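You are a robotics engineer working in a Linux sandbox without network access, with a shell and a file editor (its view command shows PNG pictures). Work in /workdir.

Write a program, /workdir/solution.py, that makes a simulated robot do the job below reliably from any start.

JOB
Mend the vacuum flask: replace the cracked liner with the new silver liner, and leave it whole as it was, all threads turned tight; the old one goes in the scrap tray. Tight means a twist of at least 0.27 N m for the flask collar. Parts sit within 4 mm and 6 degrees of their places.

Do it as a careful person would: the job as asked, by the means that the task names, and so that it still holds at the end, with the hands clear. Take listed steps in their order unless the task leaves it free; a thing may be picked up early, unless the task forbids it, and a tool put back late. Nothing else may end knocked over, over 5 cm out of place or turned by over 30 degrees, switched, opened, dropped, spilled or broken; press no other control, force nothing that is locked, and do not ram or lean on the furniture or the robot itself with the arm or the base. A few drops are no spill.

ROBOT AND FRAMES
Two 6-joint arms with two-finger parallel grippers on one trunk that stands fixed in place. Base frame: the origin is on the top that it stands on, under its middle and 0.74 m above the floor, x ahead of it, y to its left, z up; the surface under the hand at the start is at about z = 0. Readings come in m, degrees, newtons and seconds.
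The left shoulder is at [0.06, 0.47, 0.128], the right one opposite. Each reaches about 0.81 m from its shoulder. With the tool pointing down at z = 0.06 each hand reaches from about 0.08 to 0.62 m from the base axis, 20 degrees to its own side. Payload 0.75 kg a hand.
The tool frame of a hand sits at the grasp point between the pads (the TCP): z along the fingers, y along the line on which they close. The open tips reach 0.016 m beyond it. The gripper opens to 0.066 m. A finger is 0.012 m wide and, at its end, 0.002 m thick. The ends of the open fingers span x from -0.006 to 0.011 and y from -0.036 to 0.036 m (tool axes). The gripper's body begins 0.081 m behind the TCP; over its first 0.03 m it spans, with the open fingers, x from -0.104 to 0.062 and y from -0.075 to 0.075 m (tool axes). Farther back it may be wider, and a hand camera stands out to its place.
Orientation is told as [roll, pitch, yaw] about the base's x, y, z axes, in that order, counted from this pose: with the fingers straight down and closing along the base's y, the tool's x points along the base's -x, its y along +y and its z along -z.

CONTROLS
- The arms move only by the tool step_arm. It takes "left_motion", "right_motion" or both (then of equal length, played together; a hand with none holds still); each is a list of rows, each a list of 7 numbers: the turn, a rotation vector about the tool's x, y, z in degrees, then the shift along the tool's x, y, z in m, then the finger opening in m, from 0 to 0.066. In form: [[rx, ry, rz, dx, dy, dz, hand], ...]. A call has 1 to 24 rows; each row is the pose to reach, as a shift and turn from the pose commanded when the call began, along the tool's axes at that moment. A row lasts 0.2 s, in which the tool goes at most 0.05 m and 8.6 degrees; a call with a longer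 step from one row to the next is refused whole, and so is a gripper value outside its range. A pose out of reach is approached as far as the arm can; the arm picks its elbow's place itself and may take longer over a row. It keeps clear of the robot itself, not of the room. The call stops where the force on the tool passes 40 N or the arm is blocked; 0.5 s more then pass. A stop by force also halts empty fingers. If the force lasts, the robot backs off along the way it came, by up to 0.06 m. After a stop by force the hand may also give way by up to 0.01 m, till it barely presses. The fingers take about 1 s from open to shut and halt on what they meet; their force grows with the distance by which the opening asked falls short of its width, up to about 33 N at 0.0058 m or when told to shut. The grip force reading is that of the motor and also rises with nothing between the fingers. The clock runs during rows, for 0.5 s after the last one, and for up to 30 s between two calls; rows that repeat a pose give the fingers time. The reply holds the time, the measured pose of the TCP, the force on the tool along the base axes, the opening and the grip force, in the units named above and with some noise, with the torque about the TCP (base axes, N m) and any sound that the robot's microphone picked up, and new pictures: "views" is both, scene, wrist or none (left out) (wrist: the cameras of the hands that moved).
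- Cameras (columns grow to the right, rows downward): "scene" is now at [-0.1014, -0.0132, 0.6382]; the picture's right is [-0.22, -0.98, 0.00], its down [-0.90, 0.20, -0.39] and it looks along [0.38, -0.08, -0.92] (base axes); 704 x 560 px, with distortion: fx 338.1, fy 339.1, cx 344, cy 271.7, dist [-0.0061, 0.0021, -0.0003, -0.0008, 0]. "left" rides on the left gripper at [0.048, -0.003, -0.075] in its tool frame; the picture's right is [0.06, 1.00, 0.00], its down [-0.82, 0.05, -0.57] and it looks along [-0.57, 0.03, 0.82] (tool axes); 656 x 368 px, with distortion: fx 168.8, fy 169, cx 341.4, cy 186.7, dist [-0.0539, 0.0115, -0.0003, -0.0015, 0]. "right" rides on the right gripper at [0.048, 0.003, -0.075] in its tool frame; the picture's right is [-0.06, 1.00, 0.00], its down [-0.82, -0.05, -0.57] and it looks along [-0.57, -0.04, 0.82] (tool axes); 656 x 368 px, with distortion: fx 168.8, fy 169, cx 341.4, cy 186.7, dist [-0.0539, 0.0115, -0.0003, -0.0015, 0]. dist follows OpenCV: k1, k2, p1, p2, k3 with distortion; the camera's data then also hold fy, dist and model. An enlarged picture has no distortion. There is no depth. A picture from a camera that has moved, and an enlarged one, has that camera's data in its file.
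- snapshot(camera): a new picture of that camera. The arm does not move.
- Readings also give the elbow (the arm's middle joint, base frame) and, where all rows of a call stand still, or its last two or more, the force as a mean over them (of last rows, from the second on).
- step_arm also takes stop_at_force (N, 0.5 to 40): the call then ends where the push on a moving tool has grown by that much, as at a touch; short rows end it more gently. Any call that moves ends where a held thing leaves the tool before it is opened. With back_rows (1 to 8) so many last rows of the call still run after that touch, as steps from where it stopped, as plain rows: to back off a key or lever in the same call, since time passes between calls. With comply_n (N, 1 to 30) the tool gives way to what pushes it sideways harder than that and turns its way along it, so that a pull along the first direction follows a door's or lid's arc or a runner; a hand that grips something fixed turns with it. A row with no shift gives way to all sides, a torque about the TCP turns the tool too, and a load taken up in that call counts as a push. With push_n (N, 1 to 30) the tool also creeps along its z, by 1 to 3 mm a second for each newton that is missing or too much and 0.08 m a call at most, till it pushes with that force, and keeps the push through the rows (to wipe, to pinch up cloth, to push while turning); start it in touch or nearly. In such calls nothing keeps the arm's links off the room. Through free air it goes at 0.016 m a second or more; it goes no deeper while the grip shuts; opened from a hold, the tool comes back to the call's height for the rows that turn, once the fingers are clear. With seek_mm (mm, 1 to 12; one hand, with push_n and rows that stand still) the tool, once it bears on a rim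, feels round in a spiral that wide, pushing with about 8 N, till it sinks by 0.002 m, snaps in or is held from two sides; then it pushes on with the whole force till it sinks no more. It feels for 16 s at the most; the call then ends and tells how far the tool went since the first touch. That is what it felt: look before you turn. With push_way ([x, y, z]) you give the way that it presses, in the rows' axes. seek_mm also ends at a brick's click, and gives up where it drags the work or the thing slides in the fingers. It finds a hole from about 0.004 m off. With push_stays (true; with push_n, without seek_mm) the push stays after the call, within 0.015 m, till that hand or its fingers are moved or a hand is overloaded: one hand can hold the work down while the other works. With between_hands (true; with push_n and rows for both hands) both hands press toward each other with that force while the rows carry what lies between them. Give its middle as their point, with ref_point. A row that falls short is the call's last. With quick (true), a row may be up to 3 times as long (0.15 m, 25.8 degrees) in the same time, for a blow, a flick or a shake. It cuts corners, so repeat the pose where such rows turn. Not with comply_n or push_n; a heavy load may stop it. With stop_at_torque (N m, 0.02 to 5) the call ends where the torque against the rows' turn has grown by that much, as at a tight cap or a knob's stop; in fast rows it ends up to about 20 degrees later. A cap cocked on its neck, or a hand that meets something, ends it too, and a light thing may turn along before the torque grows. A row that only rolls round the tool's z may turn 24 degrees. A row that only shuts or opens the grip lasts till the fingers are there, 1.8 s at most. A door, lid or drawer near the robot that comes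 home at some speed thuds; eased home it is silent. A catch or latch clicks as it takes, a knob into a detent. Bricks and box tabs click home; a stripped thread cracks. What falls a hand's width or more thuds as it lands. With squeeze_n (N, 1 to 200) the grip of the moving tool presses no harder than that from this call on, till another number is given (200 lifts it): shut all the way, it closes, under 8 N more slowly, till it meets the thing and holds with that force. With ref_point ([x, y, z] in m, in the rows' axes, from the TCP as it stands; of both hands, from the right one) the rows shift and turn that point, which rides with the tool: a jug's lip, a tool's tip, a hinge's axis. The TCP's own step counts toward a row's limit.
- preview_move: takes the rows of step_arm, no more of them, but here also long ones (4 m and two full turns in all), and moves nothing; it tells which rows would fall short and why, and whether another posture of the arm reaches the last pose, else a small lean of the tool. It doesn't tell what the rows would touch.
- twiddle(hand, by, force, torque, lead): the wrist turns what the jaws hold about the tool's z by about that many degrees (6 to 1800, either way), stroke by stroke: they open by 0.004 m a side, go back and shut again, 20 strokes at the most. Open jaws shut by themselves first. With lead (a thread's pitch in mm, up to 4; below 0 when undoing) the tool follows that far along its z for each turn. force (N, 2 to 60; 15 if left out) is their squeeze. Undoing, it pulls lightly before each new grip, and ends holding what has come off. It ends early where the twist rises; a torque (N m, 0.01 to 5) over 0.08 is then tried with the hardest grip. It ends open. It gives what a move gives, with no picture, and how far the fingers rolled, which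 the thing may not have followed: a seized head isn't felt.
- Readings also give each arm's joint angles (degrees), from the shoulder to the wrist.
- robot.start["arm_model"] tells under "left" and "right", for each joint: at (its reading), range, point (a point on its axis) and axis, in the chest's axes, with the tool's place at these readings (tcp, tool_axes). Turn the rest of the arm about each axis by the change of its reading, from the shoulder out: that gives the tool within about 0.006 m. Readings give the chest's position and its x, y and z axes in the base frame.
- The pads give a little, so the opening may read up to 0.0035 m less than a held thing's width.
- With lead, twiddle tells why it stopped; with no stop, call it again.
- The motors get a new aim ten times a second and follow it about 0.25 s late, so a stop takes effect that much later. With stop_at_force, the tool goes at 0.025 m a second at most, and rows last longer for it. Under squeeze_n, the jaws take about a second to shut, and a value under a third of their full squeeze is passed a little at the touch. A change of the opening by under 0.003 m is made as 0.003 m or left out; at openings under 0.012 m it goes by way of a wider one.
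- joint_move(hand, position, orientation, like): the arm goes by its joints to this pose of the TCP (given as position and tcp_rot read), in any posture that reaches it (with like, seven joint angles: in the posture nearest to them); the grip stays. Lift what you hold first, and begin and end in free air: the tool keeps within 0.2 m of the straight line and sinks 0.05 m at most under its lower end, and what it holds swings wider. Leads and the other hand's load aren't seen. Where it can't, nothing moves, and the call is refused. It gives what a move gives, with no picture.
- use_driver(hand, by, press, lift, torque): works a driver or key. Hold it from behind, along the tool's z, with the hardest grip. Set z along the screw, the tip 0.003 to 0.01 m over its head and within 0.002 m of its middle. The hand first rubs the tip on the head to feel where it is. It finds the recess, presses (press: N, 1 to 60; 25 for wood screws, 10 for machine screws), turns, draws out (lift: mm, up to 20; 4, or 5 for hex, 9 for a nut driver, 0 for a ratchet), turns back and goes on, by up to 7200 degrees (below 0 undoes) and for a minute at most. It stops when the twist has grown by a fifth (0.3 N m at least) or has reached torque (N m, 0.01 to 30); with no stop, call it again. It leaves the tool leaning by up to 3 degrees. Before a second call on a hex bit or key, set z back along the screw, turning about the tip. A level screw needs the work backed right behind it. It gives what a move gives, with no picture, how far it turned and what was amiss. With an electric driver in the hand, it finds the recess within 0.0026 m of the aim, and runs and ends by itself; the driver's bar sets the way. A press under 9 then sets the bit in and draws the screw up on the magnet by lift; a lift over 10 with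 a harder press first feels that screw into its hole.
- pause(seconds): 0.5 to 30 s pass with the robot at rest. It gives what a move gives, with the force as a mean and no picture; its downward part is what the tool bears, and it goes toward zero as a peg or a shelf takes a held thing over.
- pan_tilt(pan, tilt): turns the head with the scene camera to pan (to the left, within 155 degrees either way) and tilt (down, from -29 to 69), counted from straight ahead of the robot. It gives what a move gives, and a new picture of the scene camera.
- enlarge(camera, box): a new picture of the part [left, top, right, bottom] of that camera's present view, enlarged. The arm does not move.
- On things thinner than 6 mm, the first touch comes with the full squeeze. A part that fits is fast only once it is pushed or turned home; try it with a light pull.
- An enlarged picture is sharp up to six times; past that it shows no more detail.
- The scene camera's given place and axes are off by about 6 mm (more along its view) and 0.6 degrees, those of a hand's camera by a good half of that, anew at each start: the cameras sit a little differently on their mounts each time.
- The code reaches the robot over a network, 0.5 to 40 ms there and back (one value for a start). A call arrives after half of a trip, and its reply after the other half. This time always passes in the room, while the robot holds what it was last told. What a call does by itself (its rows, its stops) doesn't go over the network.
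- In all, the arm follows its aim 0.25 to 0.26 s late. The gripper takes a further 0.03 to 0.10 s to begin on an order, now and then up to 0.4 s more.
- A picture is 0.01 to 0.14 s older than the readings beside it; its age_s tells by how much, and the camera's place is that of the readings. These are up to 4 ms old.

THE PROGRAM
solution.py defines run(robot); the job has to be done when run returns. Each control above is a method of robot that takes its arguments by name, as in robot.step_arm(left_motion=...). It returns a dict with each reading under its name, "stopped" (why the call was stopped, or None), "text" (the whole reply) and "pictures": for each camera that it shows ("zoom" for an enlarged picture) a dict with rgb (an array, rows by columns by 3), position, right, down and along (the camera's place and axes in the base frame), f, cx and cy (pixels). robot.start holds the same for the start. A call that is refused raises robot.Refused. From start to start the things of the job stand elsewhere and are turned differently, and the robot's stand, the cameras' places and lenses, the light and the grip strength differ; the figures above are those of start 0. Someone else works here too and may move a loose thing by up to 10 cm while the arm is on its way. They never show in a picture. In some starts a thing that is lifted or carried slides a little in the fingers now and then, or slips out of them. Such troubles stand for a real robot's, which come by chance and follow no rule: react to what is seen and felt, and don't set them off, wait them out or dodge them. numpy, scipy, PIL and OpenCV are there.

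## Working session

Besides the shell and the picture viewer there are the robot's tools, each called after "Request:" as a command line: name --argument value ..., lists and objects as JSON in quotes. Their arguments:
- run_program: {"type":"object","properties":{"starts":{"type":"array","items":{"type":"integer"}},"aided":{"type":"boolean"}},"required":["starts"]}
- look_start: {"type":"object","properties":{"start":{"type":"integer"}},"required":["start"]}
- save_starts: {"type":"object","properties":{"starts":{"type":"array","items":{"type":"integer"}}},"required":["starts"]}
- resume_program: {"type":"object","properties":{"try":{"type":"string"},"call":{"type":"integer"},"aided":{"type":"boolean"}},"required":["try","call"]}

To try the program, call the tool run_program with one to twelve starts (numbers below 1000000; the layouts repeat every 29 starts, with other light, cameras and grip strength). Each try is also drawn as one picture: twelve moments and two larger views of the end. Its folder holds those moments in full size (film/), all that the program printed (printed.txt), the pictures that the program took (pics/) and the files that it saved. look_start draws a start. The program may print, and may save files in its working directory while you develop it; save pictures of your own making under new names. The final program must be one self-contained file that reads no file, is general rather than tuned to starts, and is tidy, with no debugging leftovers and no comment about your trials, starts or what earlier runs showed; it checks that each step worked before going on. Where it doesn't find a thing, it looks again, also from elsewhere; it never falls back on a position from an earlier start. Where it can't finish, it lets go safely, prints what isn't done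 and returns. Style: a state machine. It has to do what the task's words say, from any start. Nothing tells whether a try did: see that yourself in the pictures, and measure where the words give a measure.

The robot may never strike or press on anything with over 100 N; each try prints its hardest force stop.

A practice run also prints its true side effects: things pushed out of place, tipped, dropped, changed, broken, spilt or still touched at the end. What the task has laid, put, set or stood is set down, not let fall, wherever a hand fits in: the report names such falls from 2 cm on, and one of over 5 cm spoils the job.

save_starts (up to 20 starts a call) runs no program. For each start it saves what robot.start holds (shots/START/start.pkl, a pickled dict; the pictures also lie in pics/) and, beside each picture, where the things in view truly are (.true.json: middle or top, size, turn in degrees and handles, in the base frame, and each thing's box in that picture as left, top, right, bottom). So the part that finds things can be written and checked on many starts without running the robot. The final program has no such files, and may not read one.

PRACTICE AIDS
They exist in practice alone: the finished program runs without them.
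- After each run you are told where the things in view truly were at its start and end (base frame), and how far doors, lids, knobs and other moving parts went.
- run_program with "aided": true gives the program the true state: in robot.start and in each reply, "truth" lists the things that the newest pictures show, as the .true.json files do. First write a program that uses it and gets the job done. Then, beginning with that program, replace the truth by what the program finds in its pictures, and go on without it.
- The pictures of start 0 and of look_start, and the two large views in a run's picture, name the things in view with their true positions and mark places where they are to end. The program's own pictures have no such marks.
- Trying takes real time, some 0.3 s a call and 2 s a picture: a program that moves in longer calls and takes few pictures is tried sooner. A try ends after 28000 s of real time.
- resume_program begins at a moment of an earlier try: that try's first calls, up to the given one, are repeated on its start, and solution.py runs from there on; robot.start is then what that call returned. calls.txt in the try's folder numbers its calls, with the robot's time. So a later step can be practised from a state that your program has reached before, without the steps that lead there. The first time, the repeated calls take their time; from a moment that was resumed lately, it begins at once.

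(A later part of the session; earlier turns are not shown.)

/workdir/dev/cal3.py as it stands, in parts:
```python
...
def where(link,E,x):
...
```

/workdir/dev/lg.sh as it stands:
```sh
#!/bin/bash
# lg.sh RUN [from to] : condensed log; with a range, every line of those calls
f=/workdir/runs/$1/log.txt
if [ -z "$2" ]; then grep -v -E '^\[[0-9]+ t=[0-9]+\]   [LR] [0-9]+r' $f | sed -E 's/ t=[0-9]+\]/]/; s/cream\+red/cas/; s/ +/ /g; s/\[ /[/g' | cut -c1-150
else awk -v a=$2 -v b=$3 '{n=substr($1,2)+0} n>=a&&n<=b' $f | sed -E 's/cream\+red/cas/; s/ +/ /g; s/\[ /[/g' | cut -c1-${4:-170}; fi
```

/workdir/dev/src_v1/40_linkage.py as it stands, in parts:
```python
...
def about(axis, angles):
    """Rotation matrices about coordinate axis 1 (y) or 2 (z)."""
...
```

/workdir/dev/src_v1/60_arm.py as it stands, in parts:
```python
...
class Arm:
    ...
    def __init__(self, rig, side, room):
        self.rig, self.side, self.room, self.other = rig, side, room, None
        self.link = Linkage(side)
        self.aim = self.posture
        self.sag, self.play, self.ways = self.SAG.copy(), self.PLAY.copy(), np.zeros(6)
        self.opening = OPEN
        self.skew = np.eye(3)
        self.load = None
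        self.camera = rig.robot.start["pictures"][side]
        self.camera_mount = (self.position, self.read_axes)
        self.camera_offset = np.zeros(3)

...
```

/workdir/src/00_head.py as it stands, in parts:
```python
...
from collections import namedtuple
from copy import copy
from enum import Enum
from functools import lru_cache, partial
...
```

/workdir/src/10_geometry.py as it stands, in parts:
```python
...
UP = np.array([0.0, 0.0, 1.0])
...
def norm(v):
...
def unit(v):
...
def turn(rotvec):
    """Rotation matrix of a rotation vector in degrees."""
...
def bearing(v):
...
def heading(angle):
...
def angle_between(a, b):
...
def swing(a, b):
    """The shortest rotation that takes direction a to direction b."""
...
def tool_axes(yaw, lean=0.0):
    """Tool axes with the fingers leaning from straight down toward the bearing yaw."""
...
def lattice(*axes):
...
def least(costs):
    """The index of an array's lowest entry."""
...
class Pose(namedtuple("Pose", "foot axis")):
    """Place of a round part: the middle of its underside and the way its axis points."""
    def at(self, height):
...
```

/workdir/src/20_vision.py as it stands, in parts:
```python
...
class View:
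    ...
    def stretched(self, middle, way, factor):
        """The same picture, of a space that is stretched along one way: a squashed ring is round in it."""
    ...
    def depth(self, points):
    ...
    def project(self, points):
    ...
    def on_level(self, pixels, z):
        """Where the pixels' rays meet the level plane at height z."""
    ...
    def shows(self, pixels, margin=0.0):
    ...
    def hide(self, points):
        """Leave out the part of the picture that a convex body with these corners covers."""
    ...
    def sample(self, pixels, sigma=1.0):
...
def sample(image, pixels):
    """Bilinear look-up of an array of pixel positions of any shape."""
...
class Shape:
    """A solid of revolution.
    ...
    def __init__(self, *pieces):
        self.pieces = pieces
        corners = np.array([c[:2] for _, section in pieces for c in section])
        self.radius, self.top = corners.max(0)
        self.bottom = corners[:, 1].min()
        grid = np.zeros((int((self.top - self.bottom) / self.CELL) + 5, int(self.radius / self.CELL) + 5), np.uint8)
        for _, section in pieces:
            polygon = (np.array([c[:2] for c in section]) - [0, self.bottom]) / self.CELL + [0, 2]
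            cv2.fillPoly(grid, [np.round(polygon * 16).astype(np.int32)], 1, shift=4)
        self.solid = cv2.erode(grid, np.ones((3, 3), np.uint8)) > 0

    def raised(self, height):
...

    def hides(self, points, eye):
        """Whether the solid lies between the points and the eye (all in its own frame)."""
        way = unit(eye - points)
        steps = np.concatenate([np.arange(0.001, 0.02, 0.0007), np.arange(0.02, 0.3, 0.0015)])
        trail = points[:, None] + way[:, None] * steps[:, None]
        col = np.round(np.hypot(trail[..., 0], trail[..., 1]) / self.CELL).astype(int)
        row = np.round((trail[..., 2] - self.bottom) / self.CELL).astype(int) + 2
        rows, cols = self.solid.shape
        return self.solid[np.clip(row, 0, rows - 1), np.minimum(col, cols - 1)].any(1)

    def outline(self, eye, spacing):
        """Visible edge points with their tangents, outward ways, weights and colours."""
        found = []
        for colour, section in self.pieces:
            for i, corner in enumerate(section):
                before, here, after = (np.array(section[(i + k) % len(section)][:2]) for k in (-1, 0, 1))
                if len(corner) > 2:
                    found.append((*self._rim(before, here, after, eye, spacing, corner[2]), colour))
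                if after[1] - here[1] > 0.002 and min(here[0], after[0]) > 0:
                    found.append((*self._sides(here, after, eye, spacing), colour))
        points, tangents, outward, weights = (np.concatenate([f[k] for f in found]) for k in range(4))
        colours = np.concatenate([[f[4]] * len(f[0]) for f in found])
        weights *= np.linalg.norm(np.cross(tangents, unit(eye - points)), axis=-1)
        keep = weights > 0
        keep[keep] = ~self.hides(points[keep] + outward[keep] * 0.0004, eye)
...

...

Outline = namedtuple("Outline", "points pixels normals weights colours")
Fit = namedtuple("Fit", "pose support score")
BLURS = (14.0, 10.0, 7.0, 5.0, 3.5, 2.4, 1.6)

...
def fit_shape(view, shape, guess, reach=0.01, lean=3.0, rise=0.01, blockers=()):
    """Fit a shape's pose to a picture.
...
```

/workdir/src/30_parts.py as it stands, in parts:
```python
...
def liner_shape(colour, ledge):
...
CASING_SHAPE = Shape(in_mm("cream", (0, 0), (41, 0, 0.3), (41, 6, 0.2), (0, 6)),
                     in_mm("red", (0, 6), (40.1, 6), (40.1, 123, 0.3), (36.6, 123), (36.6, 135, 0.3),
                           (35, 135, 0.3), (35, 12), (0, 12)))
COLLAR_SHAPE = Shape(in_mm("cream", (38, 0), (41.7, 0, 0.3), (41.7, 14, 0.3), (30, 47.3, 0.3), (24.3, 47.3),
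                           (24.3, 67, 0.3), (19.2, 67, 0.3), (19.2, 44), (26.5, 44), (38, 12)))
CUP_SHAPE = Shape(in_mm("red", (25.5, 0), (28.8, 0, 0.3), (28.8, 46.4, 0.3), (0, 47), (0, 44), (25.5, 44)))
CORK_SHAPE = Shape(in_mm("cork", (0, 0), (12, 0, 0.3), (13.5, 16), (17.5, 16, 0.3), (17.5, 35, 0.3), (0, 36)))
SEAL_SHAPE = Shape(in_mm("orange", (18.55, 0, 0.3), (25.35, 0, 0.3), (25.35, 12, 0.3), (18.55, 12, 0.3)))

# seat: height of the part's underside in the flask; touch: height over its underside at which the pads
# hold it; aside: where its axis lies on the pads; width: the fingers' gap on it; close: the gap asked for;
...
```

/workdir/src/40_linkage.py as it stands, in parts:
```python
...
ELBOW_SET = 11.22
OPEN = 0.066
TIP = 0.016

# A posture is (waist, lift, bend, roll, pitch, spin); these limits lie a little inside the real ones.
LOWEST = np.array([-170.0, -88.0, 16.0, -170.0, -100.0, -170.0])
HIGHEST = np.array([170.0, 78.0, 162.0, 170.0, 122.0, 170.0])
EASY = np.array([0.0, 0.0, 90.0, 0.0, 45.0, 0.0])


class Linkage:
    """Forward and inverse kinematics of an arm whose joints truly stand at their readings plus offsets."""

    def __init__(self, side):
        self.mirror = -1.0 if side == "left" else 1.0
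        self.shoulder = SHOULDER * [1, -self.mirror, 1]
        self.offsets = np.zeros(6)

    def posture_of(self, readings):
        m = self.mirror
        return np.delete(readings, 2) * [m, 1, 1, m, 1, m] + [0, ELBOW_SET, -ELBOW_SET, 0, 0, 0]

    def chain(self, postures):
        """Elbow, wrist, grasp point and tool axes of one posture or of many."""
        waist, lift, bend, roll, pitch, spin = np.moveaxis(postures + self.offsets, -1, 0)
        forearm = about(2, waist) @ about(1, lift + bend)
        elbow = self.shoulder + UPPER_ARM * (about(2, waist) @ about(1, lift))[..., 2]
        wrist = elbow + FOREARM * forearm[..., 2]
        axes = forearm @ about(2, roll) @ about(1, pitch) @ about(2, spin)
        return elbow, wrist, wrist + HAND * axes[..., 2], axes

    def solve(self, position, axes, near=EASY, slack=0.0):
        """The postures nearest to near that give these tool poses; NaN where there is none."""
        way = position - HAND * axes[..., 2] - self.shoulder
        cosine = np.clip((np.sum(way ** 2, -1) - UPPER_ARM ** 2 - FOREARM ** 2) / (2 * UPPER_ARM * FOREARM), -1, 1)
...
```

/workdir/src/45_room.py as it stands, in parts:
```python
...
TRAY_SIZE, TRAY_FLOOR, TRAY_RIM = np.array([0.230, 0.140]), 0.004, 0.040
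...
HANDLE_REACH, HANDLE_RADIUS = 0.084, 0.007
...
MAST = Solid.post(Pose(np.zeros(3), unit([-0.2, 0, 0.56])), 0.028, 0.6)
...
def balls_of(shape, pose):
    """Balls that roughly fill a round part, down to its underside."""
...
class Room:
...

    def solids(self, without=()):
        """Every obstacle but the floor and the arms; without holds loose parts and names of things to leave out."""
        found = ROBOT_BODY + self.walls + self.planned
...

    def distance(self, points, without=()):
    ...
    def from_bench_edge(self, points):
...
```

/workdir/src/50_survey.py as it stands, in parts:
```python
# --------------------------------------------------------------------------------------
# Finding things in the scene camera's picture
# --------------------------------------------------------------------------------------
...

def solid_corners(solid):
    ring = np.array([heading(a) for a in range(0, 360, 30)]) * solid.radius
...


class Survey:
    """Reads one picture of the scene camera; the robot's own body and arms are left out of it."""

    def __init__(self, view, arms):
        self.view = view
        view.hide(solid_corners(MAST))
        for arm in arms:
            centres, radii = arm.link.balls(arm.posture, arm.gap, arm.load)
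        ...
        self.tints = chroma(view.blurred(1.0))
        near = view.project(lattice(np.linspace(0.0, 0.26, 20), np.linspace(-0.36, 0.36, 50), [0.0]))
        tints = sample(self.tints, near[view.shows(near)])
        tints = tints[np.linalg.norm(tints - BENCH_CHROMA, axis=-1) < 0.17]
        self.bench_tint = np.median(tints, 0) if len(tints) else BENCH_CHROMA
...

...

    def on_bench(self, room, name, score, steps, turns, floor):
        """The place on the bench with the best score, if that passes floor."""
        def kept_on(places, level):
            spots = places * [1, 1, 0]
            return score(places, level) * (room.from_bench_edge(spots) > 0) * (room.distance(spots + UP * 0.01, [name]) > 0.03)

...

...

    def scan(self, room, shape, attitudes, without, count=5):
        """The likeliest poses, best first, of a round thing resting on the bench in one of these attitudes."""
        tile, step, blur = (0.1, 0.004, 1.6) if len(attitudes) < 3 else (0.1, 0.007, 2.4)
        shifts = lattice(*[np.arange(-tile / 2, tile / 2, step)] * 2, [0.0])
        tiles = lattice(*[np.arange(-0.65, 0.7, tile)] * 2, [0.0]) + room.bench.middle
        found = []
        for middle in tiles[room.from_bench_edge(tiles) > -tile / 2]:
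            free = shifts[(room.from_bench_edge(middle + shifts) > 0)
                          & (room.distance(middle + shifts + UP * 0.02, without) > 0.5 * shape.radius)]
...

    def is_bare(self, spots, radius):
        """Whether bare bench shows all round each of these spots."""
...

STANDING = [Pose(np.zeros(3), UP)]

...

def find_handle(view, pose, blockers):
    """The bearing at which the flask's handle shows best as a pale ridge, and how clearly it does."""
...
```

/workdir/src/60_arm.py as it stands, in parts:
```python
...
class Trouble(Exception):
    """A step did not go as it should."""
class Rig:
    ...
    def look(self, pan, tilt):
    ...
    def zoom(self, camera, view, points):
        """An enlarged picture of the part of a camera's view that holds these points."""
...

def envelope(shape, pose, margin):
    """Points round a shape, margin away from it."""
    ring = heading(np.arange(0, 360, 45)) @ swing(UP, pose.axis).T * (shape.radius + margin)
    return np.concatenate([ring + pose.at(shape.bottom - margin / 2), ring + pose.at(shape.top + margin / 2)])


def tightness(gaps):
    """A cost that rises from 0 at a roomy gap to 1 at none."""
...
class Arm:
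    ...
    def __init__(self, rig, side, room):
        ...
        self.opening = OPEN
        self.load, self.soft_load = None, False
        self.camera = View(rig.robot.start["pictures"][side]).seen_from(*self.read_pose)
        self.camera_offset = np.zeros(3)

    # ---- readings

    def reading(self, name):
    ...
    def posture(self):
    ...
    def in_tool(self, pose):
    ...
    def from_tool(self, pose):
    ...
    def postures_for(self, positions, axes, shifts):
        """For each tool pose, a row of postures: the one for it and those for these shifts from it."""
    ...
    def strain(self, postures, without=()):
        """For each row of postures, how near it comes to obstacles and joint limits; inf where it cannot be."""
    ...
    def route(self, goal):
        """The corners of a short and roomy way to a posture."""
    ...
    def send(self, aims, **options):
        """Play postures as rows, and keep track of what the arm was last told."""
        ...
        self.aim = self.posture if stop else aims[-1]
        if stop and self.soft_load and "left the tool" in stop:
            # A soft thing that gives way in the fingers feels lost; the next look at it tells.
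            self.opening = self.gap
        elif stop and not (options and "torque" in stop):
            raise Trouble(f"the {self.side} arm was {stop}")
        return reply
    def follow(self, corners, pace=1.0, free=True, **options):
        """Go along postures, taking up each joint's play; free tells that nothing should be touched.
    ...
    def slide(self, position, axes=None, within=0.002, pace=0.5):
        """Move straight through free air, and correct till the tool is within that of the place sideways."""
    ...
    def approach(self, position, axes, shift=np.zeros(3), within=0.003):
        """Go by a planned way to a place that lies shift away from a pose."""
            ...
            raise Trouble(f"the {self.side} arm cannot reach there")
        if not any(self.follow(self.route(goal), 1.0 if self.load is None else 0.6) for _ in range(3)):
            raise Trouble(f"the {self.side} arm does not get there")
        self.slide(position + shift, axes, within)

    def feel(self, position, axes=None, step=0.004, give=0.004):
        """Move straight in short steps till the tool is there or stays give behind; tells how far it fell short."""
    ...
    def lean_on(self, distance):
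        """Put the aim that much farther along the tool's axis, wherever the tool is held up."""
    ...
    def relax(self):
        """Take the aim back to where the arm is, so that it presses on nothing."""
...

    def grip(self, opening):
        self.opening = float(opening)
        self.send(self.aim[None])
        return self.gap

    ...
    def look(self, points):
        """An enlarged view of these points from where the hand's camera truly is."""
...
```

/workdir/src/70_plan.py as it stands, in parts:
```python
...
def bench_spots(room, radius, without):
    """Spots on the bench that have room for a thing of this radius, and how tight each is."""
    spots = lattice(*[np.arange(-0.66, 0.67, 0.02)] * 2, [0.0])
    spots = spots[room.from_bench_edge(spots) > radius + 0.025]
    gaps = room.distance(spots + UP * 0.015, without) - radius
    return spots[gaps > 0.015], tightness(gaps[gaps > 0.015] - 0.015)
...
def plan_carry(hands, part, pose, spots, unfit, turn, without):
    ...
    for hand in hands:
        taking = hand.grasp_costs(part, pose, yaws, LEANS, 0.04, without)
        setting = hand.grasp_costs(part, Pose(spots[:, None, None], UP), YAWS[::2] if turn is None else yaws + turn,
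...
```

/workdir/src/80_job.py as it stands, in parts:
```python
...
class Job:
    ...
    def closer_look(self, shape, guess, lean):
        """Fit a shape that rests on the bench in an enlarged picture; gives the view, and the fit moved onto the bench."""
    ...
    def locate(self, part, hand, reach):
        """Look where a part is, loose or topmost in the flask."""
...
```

```bash
cd /workdir && cp -r src /tmp/src_041 && mkdir -p old && cp -r src old/src_041 && python3 - <<'EOF'
import re
def sub(path, old, new, count=1):
    s = open(path).read()
    assert s.count(old) >= 1, (path, old)
    open(path, "w").write(s.replace(old, new, count))

# ---- parts
s = open("src/30_parts.py").read()
head = s[:s.index("# seat: height")]
open("src/30_parts.py", "w").write(head + '''OPEN = 0.066

# seat: height of the part's underside in the flask; depth: how far it has to rise to come clear of that;
# touch: height over its underside at which the pads hold it; width: the fingers' gap on it, within give;
# aside: where its axis lies in tool x and y; opening: the gap on the way round it; squeeze in newtons.
Part = namedtuple("Part", "name shape seat depth touch width give aside opening squeeze",
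                  defaults=(None, None, None, 0.004, (0.002, 0.0), OPEN, 200))
CASING = Part("casing", CASING_SHAPE, 0.0)
OLD_LINER = Part("cracked liner", liner_shape("tarnish", 0.3), 0.012, 0.123, 0.158, 0.0355)
NEW_LINER = Part("new liner", liner_shape(None, 1.0), 0.012, 0.123, 0.158, 0.0355)
COLLAR = Part("collar", COLLAR_SHAPE, 0.123, 0.065, 0.060, 0.0485, aside=(0.0003, 0.0))
CORK = Part("cork", CORK_SHAPE, 0.172, 0.018, 0.033, 0.033)
CUP = Part("cup", CUP_SHAPE, 0.170, 0.038, 0.031, 0.057)

# The soft seal stays round only if it is held by its wall.  On the neck no finger fits inside it: there
# it is taken across, so lightly that it does not pinch the neck, and it flattens as it comes off.
SEAL = Part("seal", SEAL_SHAPE, 0.154, 0.034, 0.015, 0.006, 0.0035, (0.0035, 0.0224), 0.022, 12)
SEAL_ACROSS = SEAL._replace(touch=0.0095, width=0.042, give=0.01, aside=(0.003, 0.0), opening=OPEN, squeeze=3)
SEAL_LAP = 0.007

TOP_PARTS = [SEAL, COLLAR, CORK, CUP]
PARTS = {part.name: part for part in (OLD_LINER, NEW_LINER, *TOP_PARTS)}
THREAD_PITCH, THREAD_LENGTH, COLLAR_TAPER = 0.004, 0.008, 18.0


@lru_cache(maxsize=None)
def stacked(*parts):
    """The shape of these parts as they sit in the flask."""
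    return Shape(*[piece for part in parts for piece in part.shape.raised(part.seat).pieces])


FLASK = CUP._replace(name="flask", shape=stacked(CASING, COLLAR, CUP), seat=0.0, touch=CUP.seat + CUP.touch)
''')
sub("src/40_linkage.py", "OPEN = 0.066\n", "")

# ---- shape
sub("src/20_vision.py", '''        corners = np.array([c[:2] for _, section in pieces for c in section])
        self.radius, self.top = corners.max(0)
        self.bottom = corners[:, 1].min()
''', '''        self.corners = np.array([c[:2] for _, section in pieces for c in section])
        self.radius, self.top = self.corners.max(0)
        self.bottom = self.corners[:, 1].min()
''')
sub("src/20_vision.py", '''    def hides(self, points, eye):''', '''    def underhang(self, axis):
        """How far the solid reaches below its foot when its axis points this way."""
        return float(np.max(self.corners @ [norm(axis[:2]), -axis[2]]))

    def hides(self, points, eye):''')

# ---- arm
sub("src/60_arm.py", "        self.load, self.soft_load = None, False\n", "        self.load = None\n")
sub("src/60_arm.py", '''        if stop and self.soft_load and "left the tool" in stop:
            # A soft thing that gives way in the fingers feels lost; the next look at it tells.
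            self.opening = self.gap
        elif stop and not (options and "torque" in stop):
''', '''        if stop and not ("stop_at_torque" in options and "torque" in stop):
''')
sub("src/60_arm.py", '''        if not any(self.follow(self.route(goal), 1.0 if self.load is None else 0.6) for _ in range(3)):
            raise Trouble(f"the {self.side} arm does not get there")
''', '''        self.follow(self.route(goal), 1.0 if self.load is None else 0.6)
''')
sub("src/60_arm.py", '''    def grip(self, opening):
        self.opening = float(opening)
        self.send(self.aim[None])
''', '''    def grip(self, opening, squeeze=200):
        self.opening = float(opening)
        self.send(self.aim[None], squeeze_n=squeeze)
''')
sub("src/60_arm.py", '''        self.camera_offset = np.zeros(3)

''', '''        self.camera_offset = np.zeros(3)

''')
EOF
cat > src/65_hand.py <<'EOF'


# --------------------------------------------------------------------------------------
# Handling the parts
# --------------------------------------------------------------------------------------

PAD = 0.008
YAWS = np.arange(0.0, 360.0, 15.0)
LEANS = np.arange(0.0, 91.0, 15.0)[:, None]
SEEN = 0.5


def hand_on(part, pose, yaw, lean):
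    """Tool position and axes with the pads on a part; yaw and lean count as if it stood upright."""
    axes = swing(UP, pose.axis) @ tool_axes(yaw, lean)
    return pose.at(part.touch) - axes @ [*part.aside, PAD], axes


def stand_off(part, axis, axes, margin):
    """The shift back along the tool that takes the fingertips from a part to margin clear of it."""
    cosine = np.clip(-axes[..., 2] @ axis, 0, 1)
    beyond = (part.shape.top - part.touch) * cosine + part.shape.radius * np.sqrt(1 - cosine ** 2)
    return -axes[..., 2] * (beyond + TIP - PAD + margin)[..., None]


def hand_on_handle(foot, handle, lean):
    return foot + heading(handle) * (HANDLE_REACH - 0.006) + UP * 0.085, tool_axes(handle + 180, lean)


def realigned(pose, height, axis):
    """A pose turned to another axis about its point at this height."""
    return Pose(pose.at(height) - axis * height, axis)


class Hand(Arm):
    """An arm that takes round parts and puts them in place; hold is the held part's pose in tool axes."""

    def __init__(self, rig, side, room):
        super().__init__(rig, side, room)
        self.part = self.hold = None

    def costs(self, positions, axes, shifts, without):
        postures = self.postures_for(positions, axes, shifts)
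        detour = np.nan_to_num(np.abs(postures[..., 0, 3:] - self.posture[3:]).sum(-1))
        return self.strain(postures, without) + 0.0003 * detour

    def grasp_costs(self, part, pose, yaws, leans, rise, without):
        """How hard it is to hold a part in each of these ways and raise it, or to put it there."""
        positions, axes = hand_on(part, pose, yaws, leans)
        positions = np.where(np.abs(axes[..., 2, 1:2]) < 0.15, positions, np.nan)
        return self.costs(positions, axes, [stand_off(part, pose.axis, axes, 0.025), UP * rise], without) + leans / 150

    def taking_costs(self, part, pose, yaws, leans, rise, without):
        """Likewise for taking it: the arm is least sure along its reach, so a snug grasp should close across that."""
        positions, axes = hand_on(part, pose, yaws, leans)
        along_reach = np.sum((positions - self.link.shoulder) * axes[..., 1], -1)
        return self.grasp_costs(part, pose, yaws, leans, rise, without) + (0.015 * along_reach / (part.opening - part.width)) ** 2

    def best_grasp(self, part, pose, leans, rise, without):
        """The easiest yaw and lean at which to take a part."""
        yaws = bearing(pose.axis) + YAWS
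        costs = self.taking_costs(part, pose, yaws, leans, rise, without)
        if not np.isfinite(costs.min()):
            raise Trouble(f"the {self.side} arm cannot get at the {part.name}")
        lean, yaw = least(costs)
        return yaws[yaw], leans[lean, 0]

    def rest(self):
        position = np.array([0.28, -0.42 * self.link.mirror, 0.34])
        if norm(position - self.position) > 0.03 or angle_between(self.axes[:, 2], -UP) > 10:
            self.approach(position, tool_axes(0.0), within=0.015)

    def withdraw(self, distance):
        self.slide(self.position - self.axes[:, 2] * distance, within=0.004, pace=0.3)

    # ---- taking

    def reach_for(self, part, pose, yaw, lean, locate):
        """Bring the open fingers round a part, aiming by what locate(hand, reach) sees; gives its pose."""
        position, axes = hand_on(part, pose, yaw, lean)
        self.approach(position, axes, stand_off(part, pose.axis, axes, 0.03))
        for reach in (0.025, 0.008, 0.008, 0.008):
            before, pose = pose, locate(self, reach)
            position, axes = hand_on(part, pose, yaw, lean)
            self.slide(position + stand_off(part, pose.axis, axes, 0.008), axes, within=0.001)
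            if reach < 0.01 and norm(pose.at(part.touch) - before.at(part.touch)) < 0.003:
                break
        else:
            raise Trouble(f"the {part.name} does not keep still")
        if part.opening != self.opening:
            self.grip(part.opening)
        if self.feel(position, axes, step=0.007) > 0.005:
            raise Trouble(f"the fingers met something on their way round the {part.name}")
        return pose

    def close_on(self, part, pose):
        if abs(self.grip(0.0, part.squeeze) - part.width) > part.give:
            self.grip(part.opening)
            raise Trouble(f"the fingers did not close on the {part.name}")
        self.part, self.hold = part, self.in_tool(pose)
        self.load = balls_of(part.shape, self.hold)

    @property
    def holding(self):
        return self.part is not None and abs(self.gap - self.part.width) <= self.part.give

    def check_hold(self, blockers=()):
        """Look how the part sits in the fingers; gives its pose."""
        part, guess = self.part, self.from_tool(self.hold)
        if not self.holding:
            raise Trouble(f"the {part.name} has left the fingers")
        view = self.look(envelope(part.shape, guess, 0.012))
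        if part is SEAL_ACROSS:
            view = view.stretched(self.position, self.axes[:, 1], 2 * part.shape.radius / (self.gap + 0.001))
        for reach, lean in ((0.005, 4.0), (0.012, 12.0)):
            fit = fit_shape(view, part.shape, guess, reach, lean, reach + 0.001, blockers)
            if fit.support > SEEN:
                self.hold = self.in_tool(fit.pose)
                return fit.pose
        raise Trouble(f"the {part.name} does not show in the fingers")

    # ---- putting

    def poses_to_put(self, target, turns):
        """Tool poses that bring the held part to target, turned about its axis by these angles."""
        axes = swing(UP, target.axis) @ about(2, turns) @ swing(self.axes @ self.hold.axis, UP) @ self.axes
        return target.foot - axes @ self.hold.foot, axes

    def bring_over(self, target, depth, turns=YAWS, without=()):
        """Carry the held part to just over the way, depth long, into its place."""
        positions, axes = self.poses_to_put(target, np.asarray(turns, float))
        above = target.axis * (depth + 0.02)
        costs = self.costs(positions, axes, [above, stand_off(self.part, target.axis, axes, 0.015)], without)
        if not np.isfinite(costs.min()):
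            raise Trouble(f"the {self.side} arm cannot put the {self.part.name} there")
        self.approach(positions[least(costs)], axes[least(costs)], above)
        self.check_hold()

    def lower(self, target, depth, within=0.0007):
        """Feel the held part down by depth into its place, and tell how far it stays short of that."""
        position, axes = self.poses_to_put(target, 0.0)
        self.slide(position + target.axis * (depth + 0.005), axes, within)
        stages = [(depth - 0.02, 0.004, 0.004), (0.01, 0.008, 0.006)] if depth > 0.04 else []
        for height, step, give in stages + [(-0.002, 0.004, 0.004)]:
            if self.feel(position + target.axis * height, axes, step, give) > give:
                break
        return float(np.dot(self.position - position, target.axis))

    def set_down(self, spot, turns=YAWS, depth=0.0, without=()):
        """Stand the held part on a spot and let it go; gives its pose."""
        self.bring_over(Pose(spot, UP), depth, turns, without)
        if self.lower(Pose(spot, UP), depth, within=0.003) > 0.008:
            raise Trouble(f"the {self.part.name} does not come down on its place")
        return realigned(self.leave(), 0.0, UP)

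    def let_go(self):
        self.relax()
        self.grip(self.part.opening if self.part else OPEN)
        self.part = self.hold = self.load = None

    def leave(self):
        """Let the part go and draw the fingers off it; gives the pose in which it was left."""
        part, pose = self.part, self.from_tool(self.hold)
        self.let_go()
        self.feel(self.position + stand_off(part, pose.axis, self.axes, 0.012), step=0.008, give=0.01)
        if self.opening != OPEN:
            self.grip(OPEN)
        return pose

    def press(self, point, axes, gap, force):
        """Press the fingertips down on a point till it clicks home or pushes back with this force."""
        position = point - axes @ [0.003, 0, TIP]
        self.approach(position, axes, -0.02 * axes[:, 2])
        self.grip(gap)
        self.slide(position - 0.006 * axes[:, 2], axes, within=0.001)
        for _ in range(18):
            if "snap" in self.lean_on(0.003)["text"] or norm(self.reading("ft_force")) > force:
                break
        self.relax()
        self.feel(position - 0.02 * axes[:, 2], step=0.02, give=0.02)
        self.grip(OPEN)
EOF
grep -n "snap\|heard" runs/041_start0/log.txt | cut -c1-220; dev/lg.sh 041_start0 575 594 150
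```

```text
117:[86 t=162]   R 5r p=[ 116.7 -116.9  216.6] q=[79.7  0.  92.3  2.  88.3  1. ] F=[-0.2, -1.2, -5.0] Mz=-0.01 gap=57.6/32   heard: pop
708:[591 t=988]   R 2r p=[ 107.9 -113.1  234.9] q=[ 80.3  -2.2  91.5   3.7  87.3 -39.6] F=[1.4, 1.5, 23.6] Mz=0.07 gap=20.3/1   heard: snap
[575 t=969] R 4r p=[109.4 -116. 215.7] q=[80.2 -1.1 93.8 3.2 86.1 -39.3] F=[0.1, 0.2, 3.5] Mz=0.0 gap=57.4/32 
[576 t=970] R 4r p=[109.7 -115.7 211.7] q=[80.1 -1. 94.4 3.5 85.6 -39.5] F=[0.1, -3.5, 3.9] Mz=-0.02 gap=57.4/32 
[577 t=971] R 4r p=[109.4 -115.9 211.5] q=[80.1 -1.5 95. 3.4 84.8 -39.6] F=[1.7, 5.6, 6.5] Mz=-0.01 gap=57.4/32 
[577 t=971] > feel short 3.6 off [-0.4 0.4 3.5]
[577 t=971] > put short 1.5 target [115.3 -116.1 169.4]
[578 t=973] R 4r p=[109.4 -115.9 211.7] q=[80.2 -1.5 95. 3.4 84.8 -39.6] F=[-0.2, -3.0, -0.7] Mz=-0.02 gap=57.4/32 
[579 t=974] R 1r p=[109.7 -115.7 211.9] q=[80. -1.5 95. 3.6 84.8 -39.7] F=[-0.9, -1.3, -2.1] Mz=-0.01 gap=66.0/0 
[580 t=975] R 5r p=[109.5 -115.5 221.6] q=[80.1 -1.6 93.3 3.5 86.4 -39.8] F=[1.0, 2.8, -0.8] Mz=-0.03 gap=66.0/0 
[581 t=977] R 4r p=[109.7 -115.3 227.7] q=[80.1 -1.6 92.1 3.5 87.5 -40.1] F=[-0.7, -1.1, -4.8] Mz=0.02 gap=66.0/0 
[582 t=978] R 4r p=[109.9 -115.4 235.3] q=[80.1 -1.7 90.7 3.4 88.9 -39.8] F=[-0.4, -1.3, -5.5] Mz=0.0 gap=66.0/0 
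[583 t=979] R 4r p=[109.8 -116.3 242.1] q=[80.1 -1.7 89.4 3.4 90.4 -39.8] F=[-1.1, -0.9, -4.8] Mz=-0.01 gap=66.0/0 
[584 t=981] R 4r p=[109.6 -117.2 249.1] q=[79.9 -2. 88.4 3.7 91.5 -39.8] F=[-0.5, -0.2, -5.6] Mz=-0.06 gap=66.0/0 
[584 t=981] > feel short -0.1 off [-0.5 0.4 0.1]
[585 t=982] R 1r p=[109.8 -117.2 252.1] q=[79.9 -2. 87.9 3.7 91.8 -40. ] F=[-0.4, -0.8, -4.1] Mz=0.0 gap=20.2/0 
[586 t=984] R 5r p=[108.4 -114.3 240.5] q=[80.2 -1.5 89.6 3.7 89.8 -39.7] F=[0.3, 0.8, 3.8] Mz=0.05 gap=20.2/0 
[587 t=984] R 2r p=[108.1 -114. 237.5] q=[80.2 -1.5 90.1 3.7 89.3 -39.6] F=[0.6, 0.9, 3.4] Mz=0.03 gap=20.2/0 
[588 t=985] R 2r p=[108.1 -113.4 236.2] q=[80.3 -1.4 90.3 3.7 88.9 -39.6] F=[1.0, 1.6, 10.0] Mz=0.01 gap=20.4/0 
[589 t=986] R 2r p=[107.9 -113.1 236.1] q=[80.3 -1.7 90.6 3.7 88.4 -39.6] F=[1.2, 2.9, 16.2] Mz=0.03 gap=20.3/1 
[590 t=987] R 2r p=[107.9 -113. 235.9] q=[80.3 -2. 91. 3.7 87.8 -39.6] F=[0.4, 3.2, 20.8] Mz=0.0 gap=20.3/0 
[591 t=988] R 2r p=[107.9 -113.1 234.9] q=[80.3 -2.2 91.5 3.7 87.3 -39.6] F=[1.4, 1.5, 23.6] Mz=0.07 gap=20.3/1 heard: snap
[592 t=990] R 5r p=[107.9 -113.7 235.5] q=[80.3 -2.3 91.5 3.7 87.4 -39.6] F=[-1.3, -6.1, -5.0] Mz=-0.04 gap=20.2/0 
[593 t=992] R 6r p=[109.4 -114.5 255.2] q=[80. -2.5 87.9 3.8 90.8 -39.6] F=[-1.1, -0.5, -5.1] Mz=0.0 gap=20.2/0 
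[593 t=992] > feel short -1.1 off [0.9 0.9 1.2]
[594 t=993] R 1r p=[109.7 -114.5 257.6] q=[80. -2.5 87.5 3.7 91.2 -39.6] F=[-0.1, -0.9, -3.3] Mz=0.0 gap=65.6/0 
[594 t=993] == RETURN_FLASK inside=['new liner', 'seal', 'collar', 'cork', 'cup']
```

```bash
cd /workdir && python3 - <<'EOF'
def sub(path, old, new, count=1):
    s = open(path).read()
    assert s.count(old) >= 1, (path, old)
    open(path, "w").write(s.replace(old, new, count))

sub("src/00_head.py", "from copy import copy\n", "from contextlib import suppress\nfrom copy import copy\n")

# ---- room
sub("src/45_room.py", '''    def solids(self, without=()):''', '''    def next_in_line(self):
        """The parts that could be the next to go into the flask."""
        return TOP_PARTS[len(self.inside) - 1:][:1] if self.inside else [NEW_LINER, OLD_LINER]

    def astray(self):
        """The parts whose place is not known."""
        return [part for part in PARTS.values() if part not in self.inside and part not in self.loose]

    def in_tray(self, part):
        middle = (self.loose[part].at(part.shape.top / 2) - self.tray.middle) @ turn(UP * self.tray.yaw)
        return bool(np.all(np.abs(middle[:2]) < TRAY_SIZE / 2 - 0.01))

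    def solids(self, without=()):''')

# ---- envelope moves to vision
env = '''def envelope(shape, pose, margin):
    """Points round a shape, margin away from it."""
    ring = heading(np.arange(0, 360, 45)) @ swing(UP, pose.axis).T * (shape.radius + margin)
    return np.concatenate([ring + pose.at(shape.bottom - margin / 2), ring + pose.at(shape.top + margin / 2)])


'''
sub("src/60_arm.py", env, "")
sub("src/20_vision.py", "Outline = namedtuple(", env + "Outline = namedtuple(")
sub("src/65_hand.py", "def check_hold(self, blockers=()):", "def check_hold(self):")
sub("src/65_hand.py", "reach + 0.001, blockers)", "reach + 0.001)")
sub("src/65_hand.py", "SEEN = 0.5\n", "")
sub("src/20_vision.py", 'BLURS = (', 'SEEN = 0.5\nBLURS = (')

# ---- survey
p = "src/50_survey.py"
sub(p, "# Finding things in the scene camera's picture", "# Finding things in a wide picture of the bench")
sub(p, '''    """Reads one picture of the scene camera; the robot's own body and arms are left out of it."""

    def __init__(self, view, arms):
        self.view = view
        view.hide(solid_corners(MAST))
''', '''    """Reads one wide view, leaving the robot out of it; zoom(points) gives an enlarged view of these points."""

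    def __init__(self, view, zoom, room, arms):
        self.view, self.zoom, self.room = view, zoom, room
        if view.depth(solid_corners(MAST)).min() > -0.05 or view.origin[2] > 0.55:
            view.hide(solid_corners(MAST))
''')
sub(p, '''        near = view.project(lattice(np.linspace(0.0, 0.26, 20), np.linspace(-0.36, 0.36, 50), [0.0]))
        tints = sample(self.tints, near[view.shows(near)])
''', '''        spots = (bench_lattice(room, 0.02, 0.0) if room.bench
                 else lattice(np.linspace(0.0, 0.26, 20), np.linspace(-0.36, 0.36, 50), [0.0]))
        pixels = view.project(spots)
        tints = sample(self.tints, pixels[view.shows(pixels)])
''')
sub(p, '''def solid_corners(solid):''', '''def bench_lattice(room, spacing, margin):
    """Evenly spread spots that lie at least margin inside the bench's edge."""
    spots = lattice(*[np.arange(-0.66, 0.67, spacing)] * 2, [0.0])
    return spots[room.from_bench_edge(spots) > margin]


def solid_corners(solid):''')
sub(p, "    def on_bench(self, room, name, score, steps, turns, floor):\n        \"\"\"The place on the bench with the best score, if that passes floor.\"\"\"\n",
    "    def on_bench(self, name, score, steps, turns, floor):\n        \"\"\"The place on the bench with the best score, if that passes floor.\"\"\"\n        room = self.room\n\n")
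sub(p, "(room.distance(spots + UP * 0.01, [name]) > 0.03)", "(room.distance(spots + UP * 0.01, [name, *room.loose]) > 0.03)")
s = open(p).read()
for n in ("leaflet", "tray", "holder"):
    s = s.replace(f"def find_{n}(self, room):", f"def find_{n}(self):").replace(f'self.on_bench(room, "{n}"', f'self.on_bench("{n}"')
s = s.replace("def scan(self, room, shape, attitudes, without, count=5):", "def scan(self, shape, attitudes, without, count):")
s = s.replace('''        tile, step, blur = (0.1, 0.004, 1.6) if len(attitudes) < 3 else (0.1, 0.007, 2.4)
''', '''        room, tile = self.room, 0.1
        step, blur = (0.004, 1.6) if len(attitudes) < 3 else (0.007, 2.4)
''')
s = s.replace('''        tiles = lattice(*[np.arange(-0.65, 0.7, tile)] * 2, [0.0]) + room.bench.middle
        found = []
        for middle in tiles[room.from_bench_edge(tiles) > -tile / 2]:
''', '''        found = []
        for middle in bench_lattice(room, tile, -tile / 2):
''')
s = s.replace('''    def is_bare(self, spots, radius):''', '''    def closer_look(self, shape, guess):
        """Fit a thing that rests on the bench in an enlarged view; gives the view, the fit, and its pose on the bench."""
        view = self.zoom(envelope(shape, guess, 0.05))
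        view.cast = self.view.cast
        level, half = norm(guess.axis[:2]), shape.top / 2
        fit = fit_shape(view, shape, guess, 0.015, 1.0 + 5.0 * level, 0.01)
        axis = heading(bearing(fit.pose.axis)) * level + UP * guess.axis[2]
        return view, fit, Pose(view.on_level(view.project(fit.pose.at(half)), guess.at(half)[2]) - axis * half, axis)

    def is_bare(self, spots, radius):''')
a, b = s.index("STANDING = ["), s.index("def find_handle(")
s = s[:a] + '''def resting(shape, axis):
    """The attitude of a round thing that rests over the origin with its axis pointing this way."""
    return Pose(UP * shape.underhang(axis) - axis * [1, 1, 0] * shape.top / 2, axis)


def attitudes_of(part):
    """The ways in which a part can rest, likeliest kind first: standing, lying and upside down."""
    taper = np.tan(np.radians(COLLAR_TAPER if part is COLLAR else 0.0))
    kinds = [[UP], [unit(heading(a) - UP * taper) for a in range(0, 360, 15)], [-UP]]
    return [[resting(part.shape, axis) for axis in axes] for axes in kinds[:1 if part is SEAL else 3]]


''' + s[b:]
open(p, "w").write(s)

# ---- plan
p = "src/70_plan.py"
sub(p, '''    spots = lattice(*[np.arange(-0.66, 0.67, 0.02)] * 2, [0.0])
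    spots = spots[room.from_bench_edge(spots) > radius + 0.025]
''', '''    spots = bench_lattice(room, 0.02, radius + 0.025)
''')
sub(p, "taking = hand.grasp_costs(part, pose, yaws, LEANS, 0.04, without)", "taking = hand.taking_costs(part, pose, yaws, LEANS, 0.04, without)")
open(p, "a").write('''

def plan_overviews(hand):
    """Tool poses high over the bench from which the hand's camera takes in the part of it round that arm."""
    bearings = np.arange(-135.0, 136.0, 45.0)
    bearings = bearings[hand.room.from_bench_edge(hand.link.shoulder + heading(bearings) * 0.4) > 0]
    positions, axes = hand.link.shoulder + heading(bearings) * 0.33 + UP * 0.2, tool_axes(bearings, -5.0)
    able = np.isfinite(hand.strain(hand.postures_for(positions, axes, [])))
    return list(zip(positions[able], axes[able]))
''')
EOF
grep -n "def swing" -A3 src/10_geometry.py; python3 - <<'EOF'
import numpy as np
exec(open('/workdir/src/00_head.py').read()+open('/workdir/src/10_geometry.py').read())
print(swing(UP,-UP))
EOF
```

```text
49:def swing(a, b):
50-    """The shortest rotation that takes direction a to direction b."""
51-    return turn(unit(np.cross(a, b)) * angle_between(a, b))
52-
[[1. 0. 0.]
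 [0. 1. 0.]
 [0. 0. 1.]]
```

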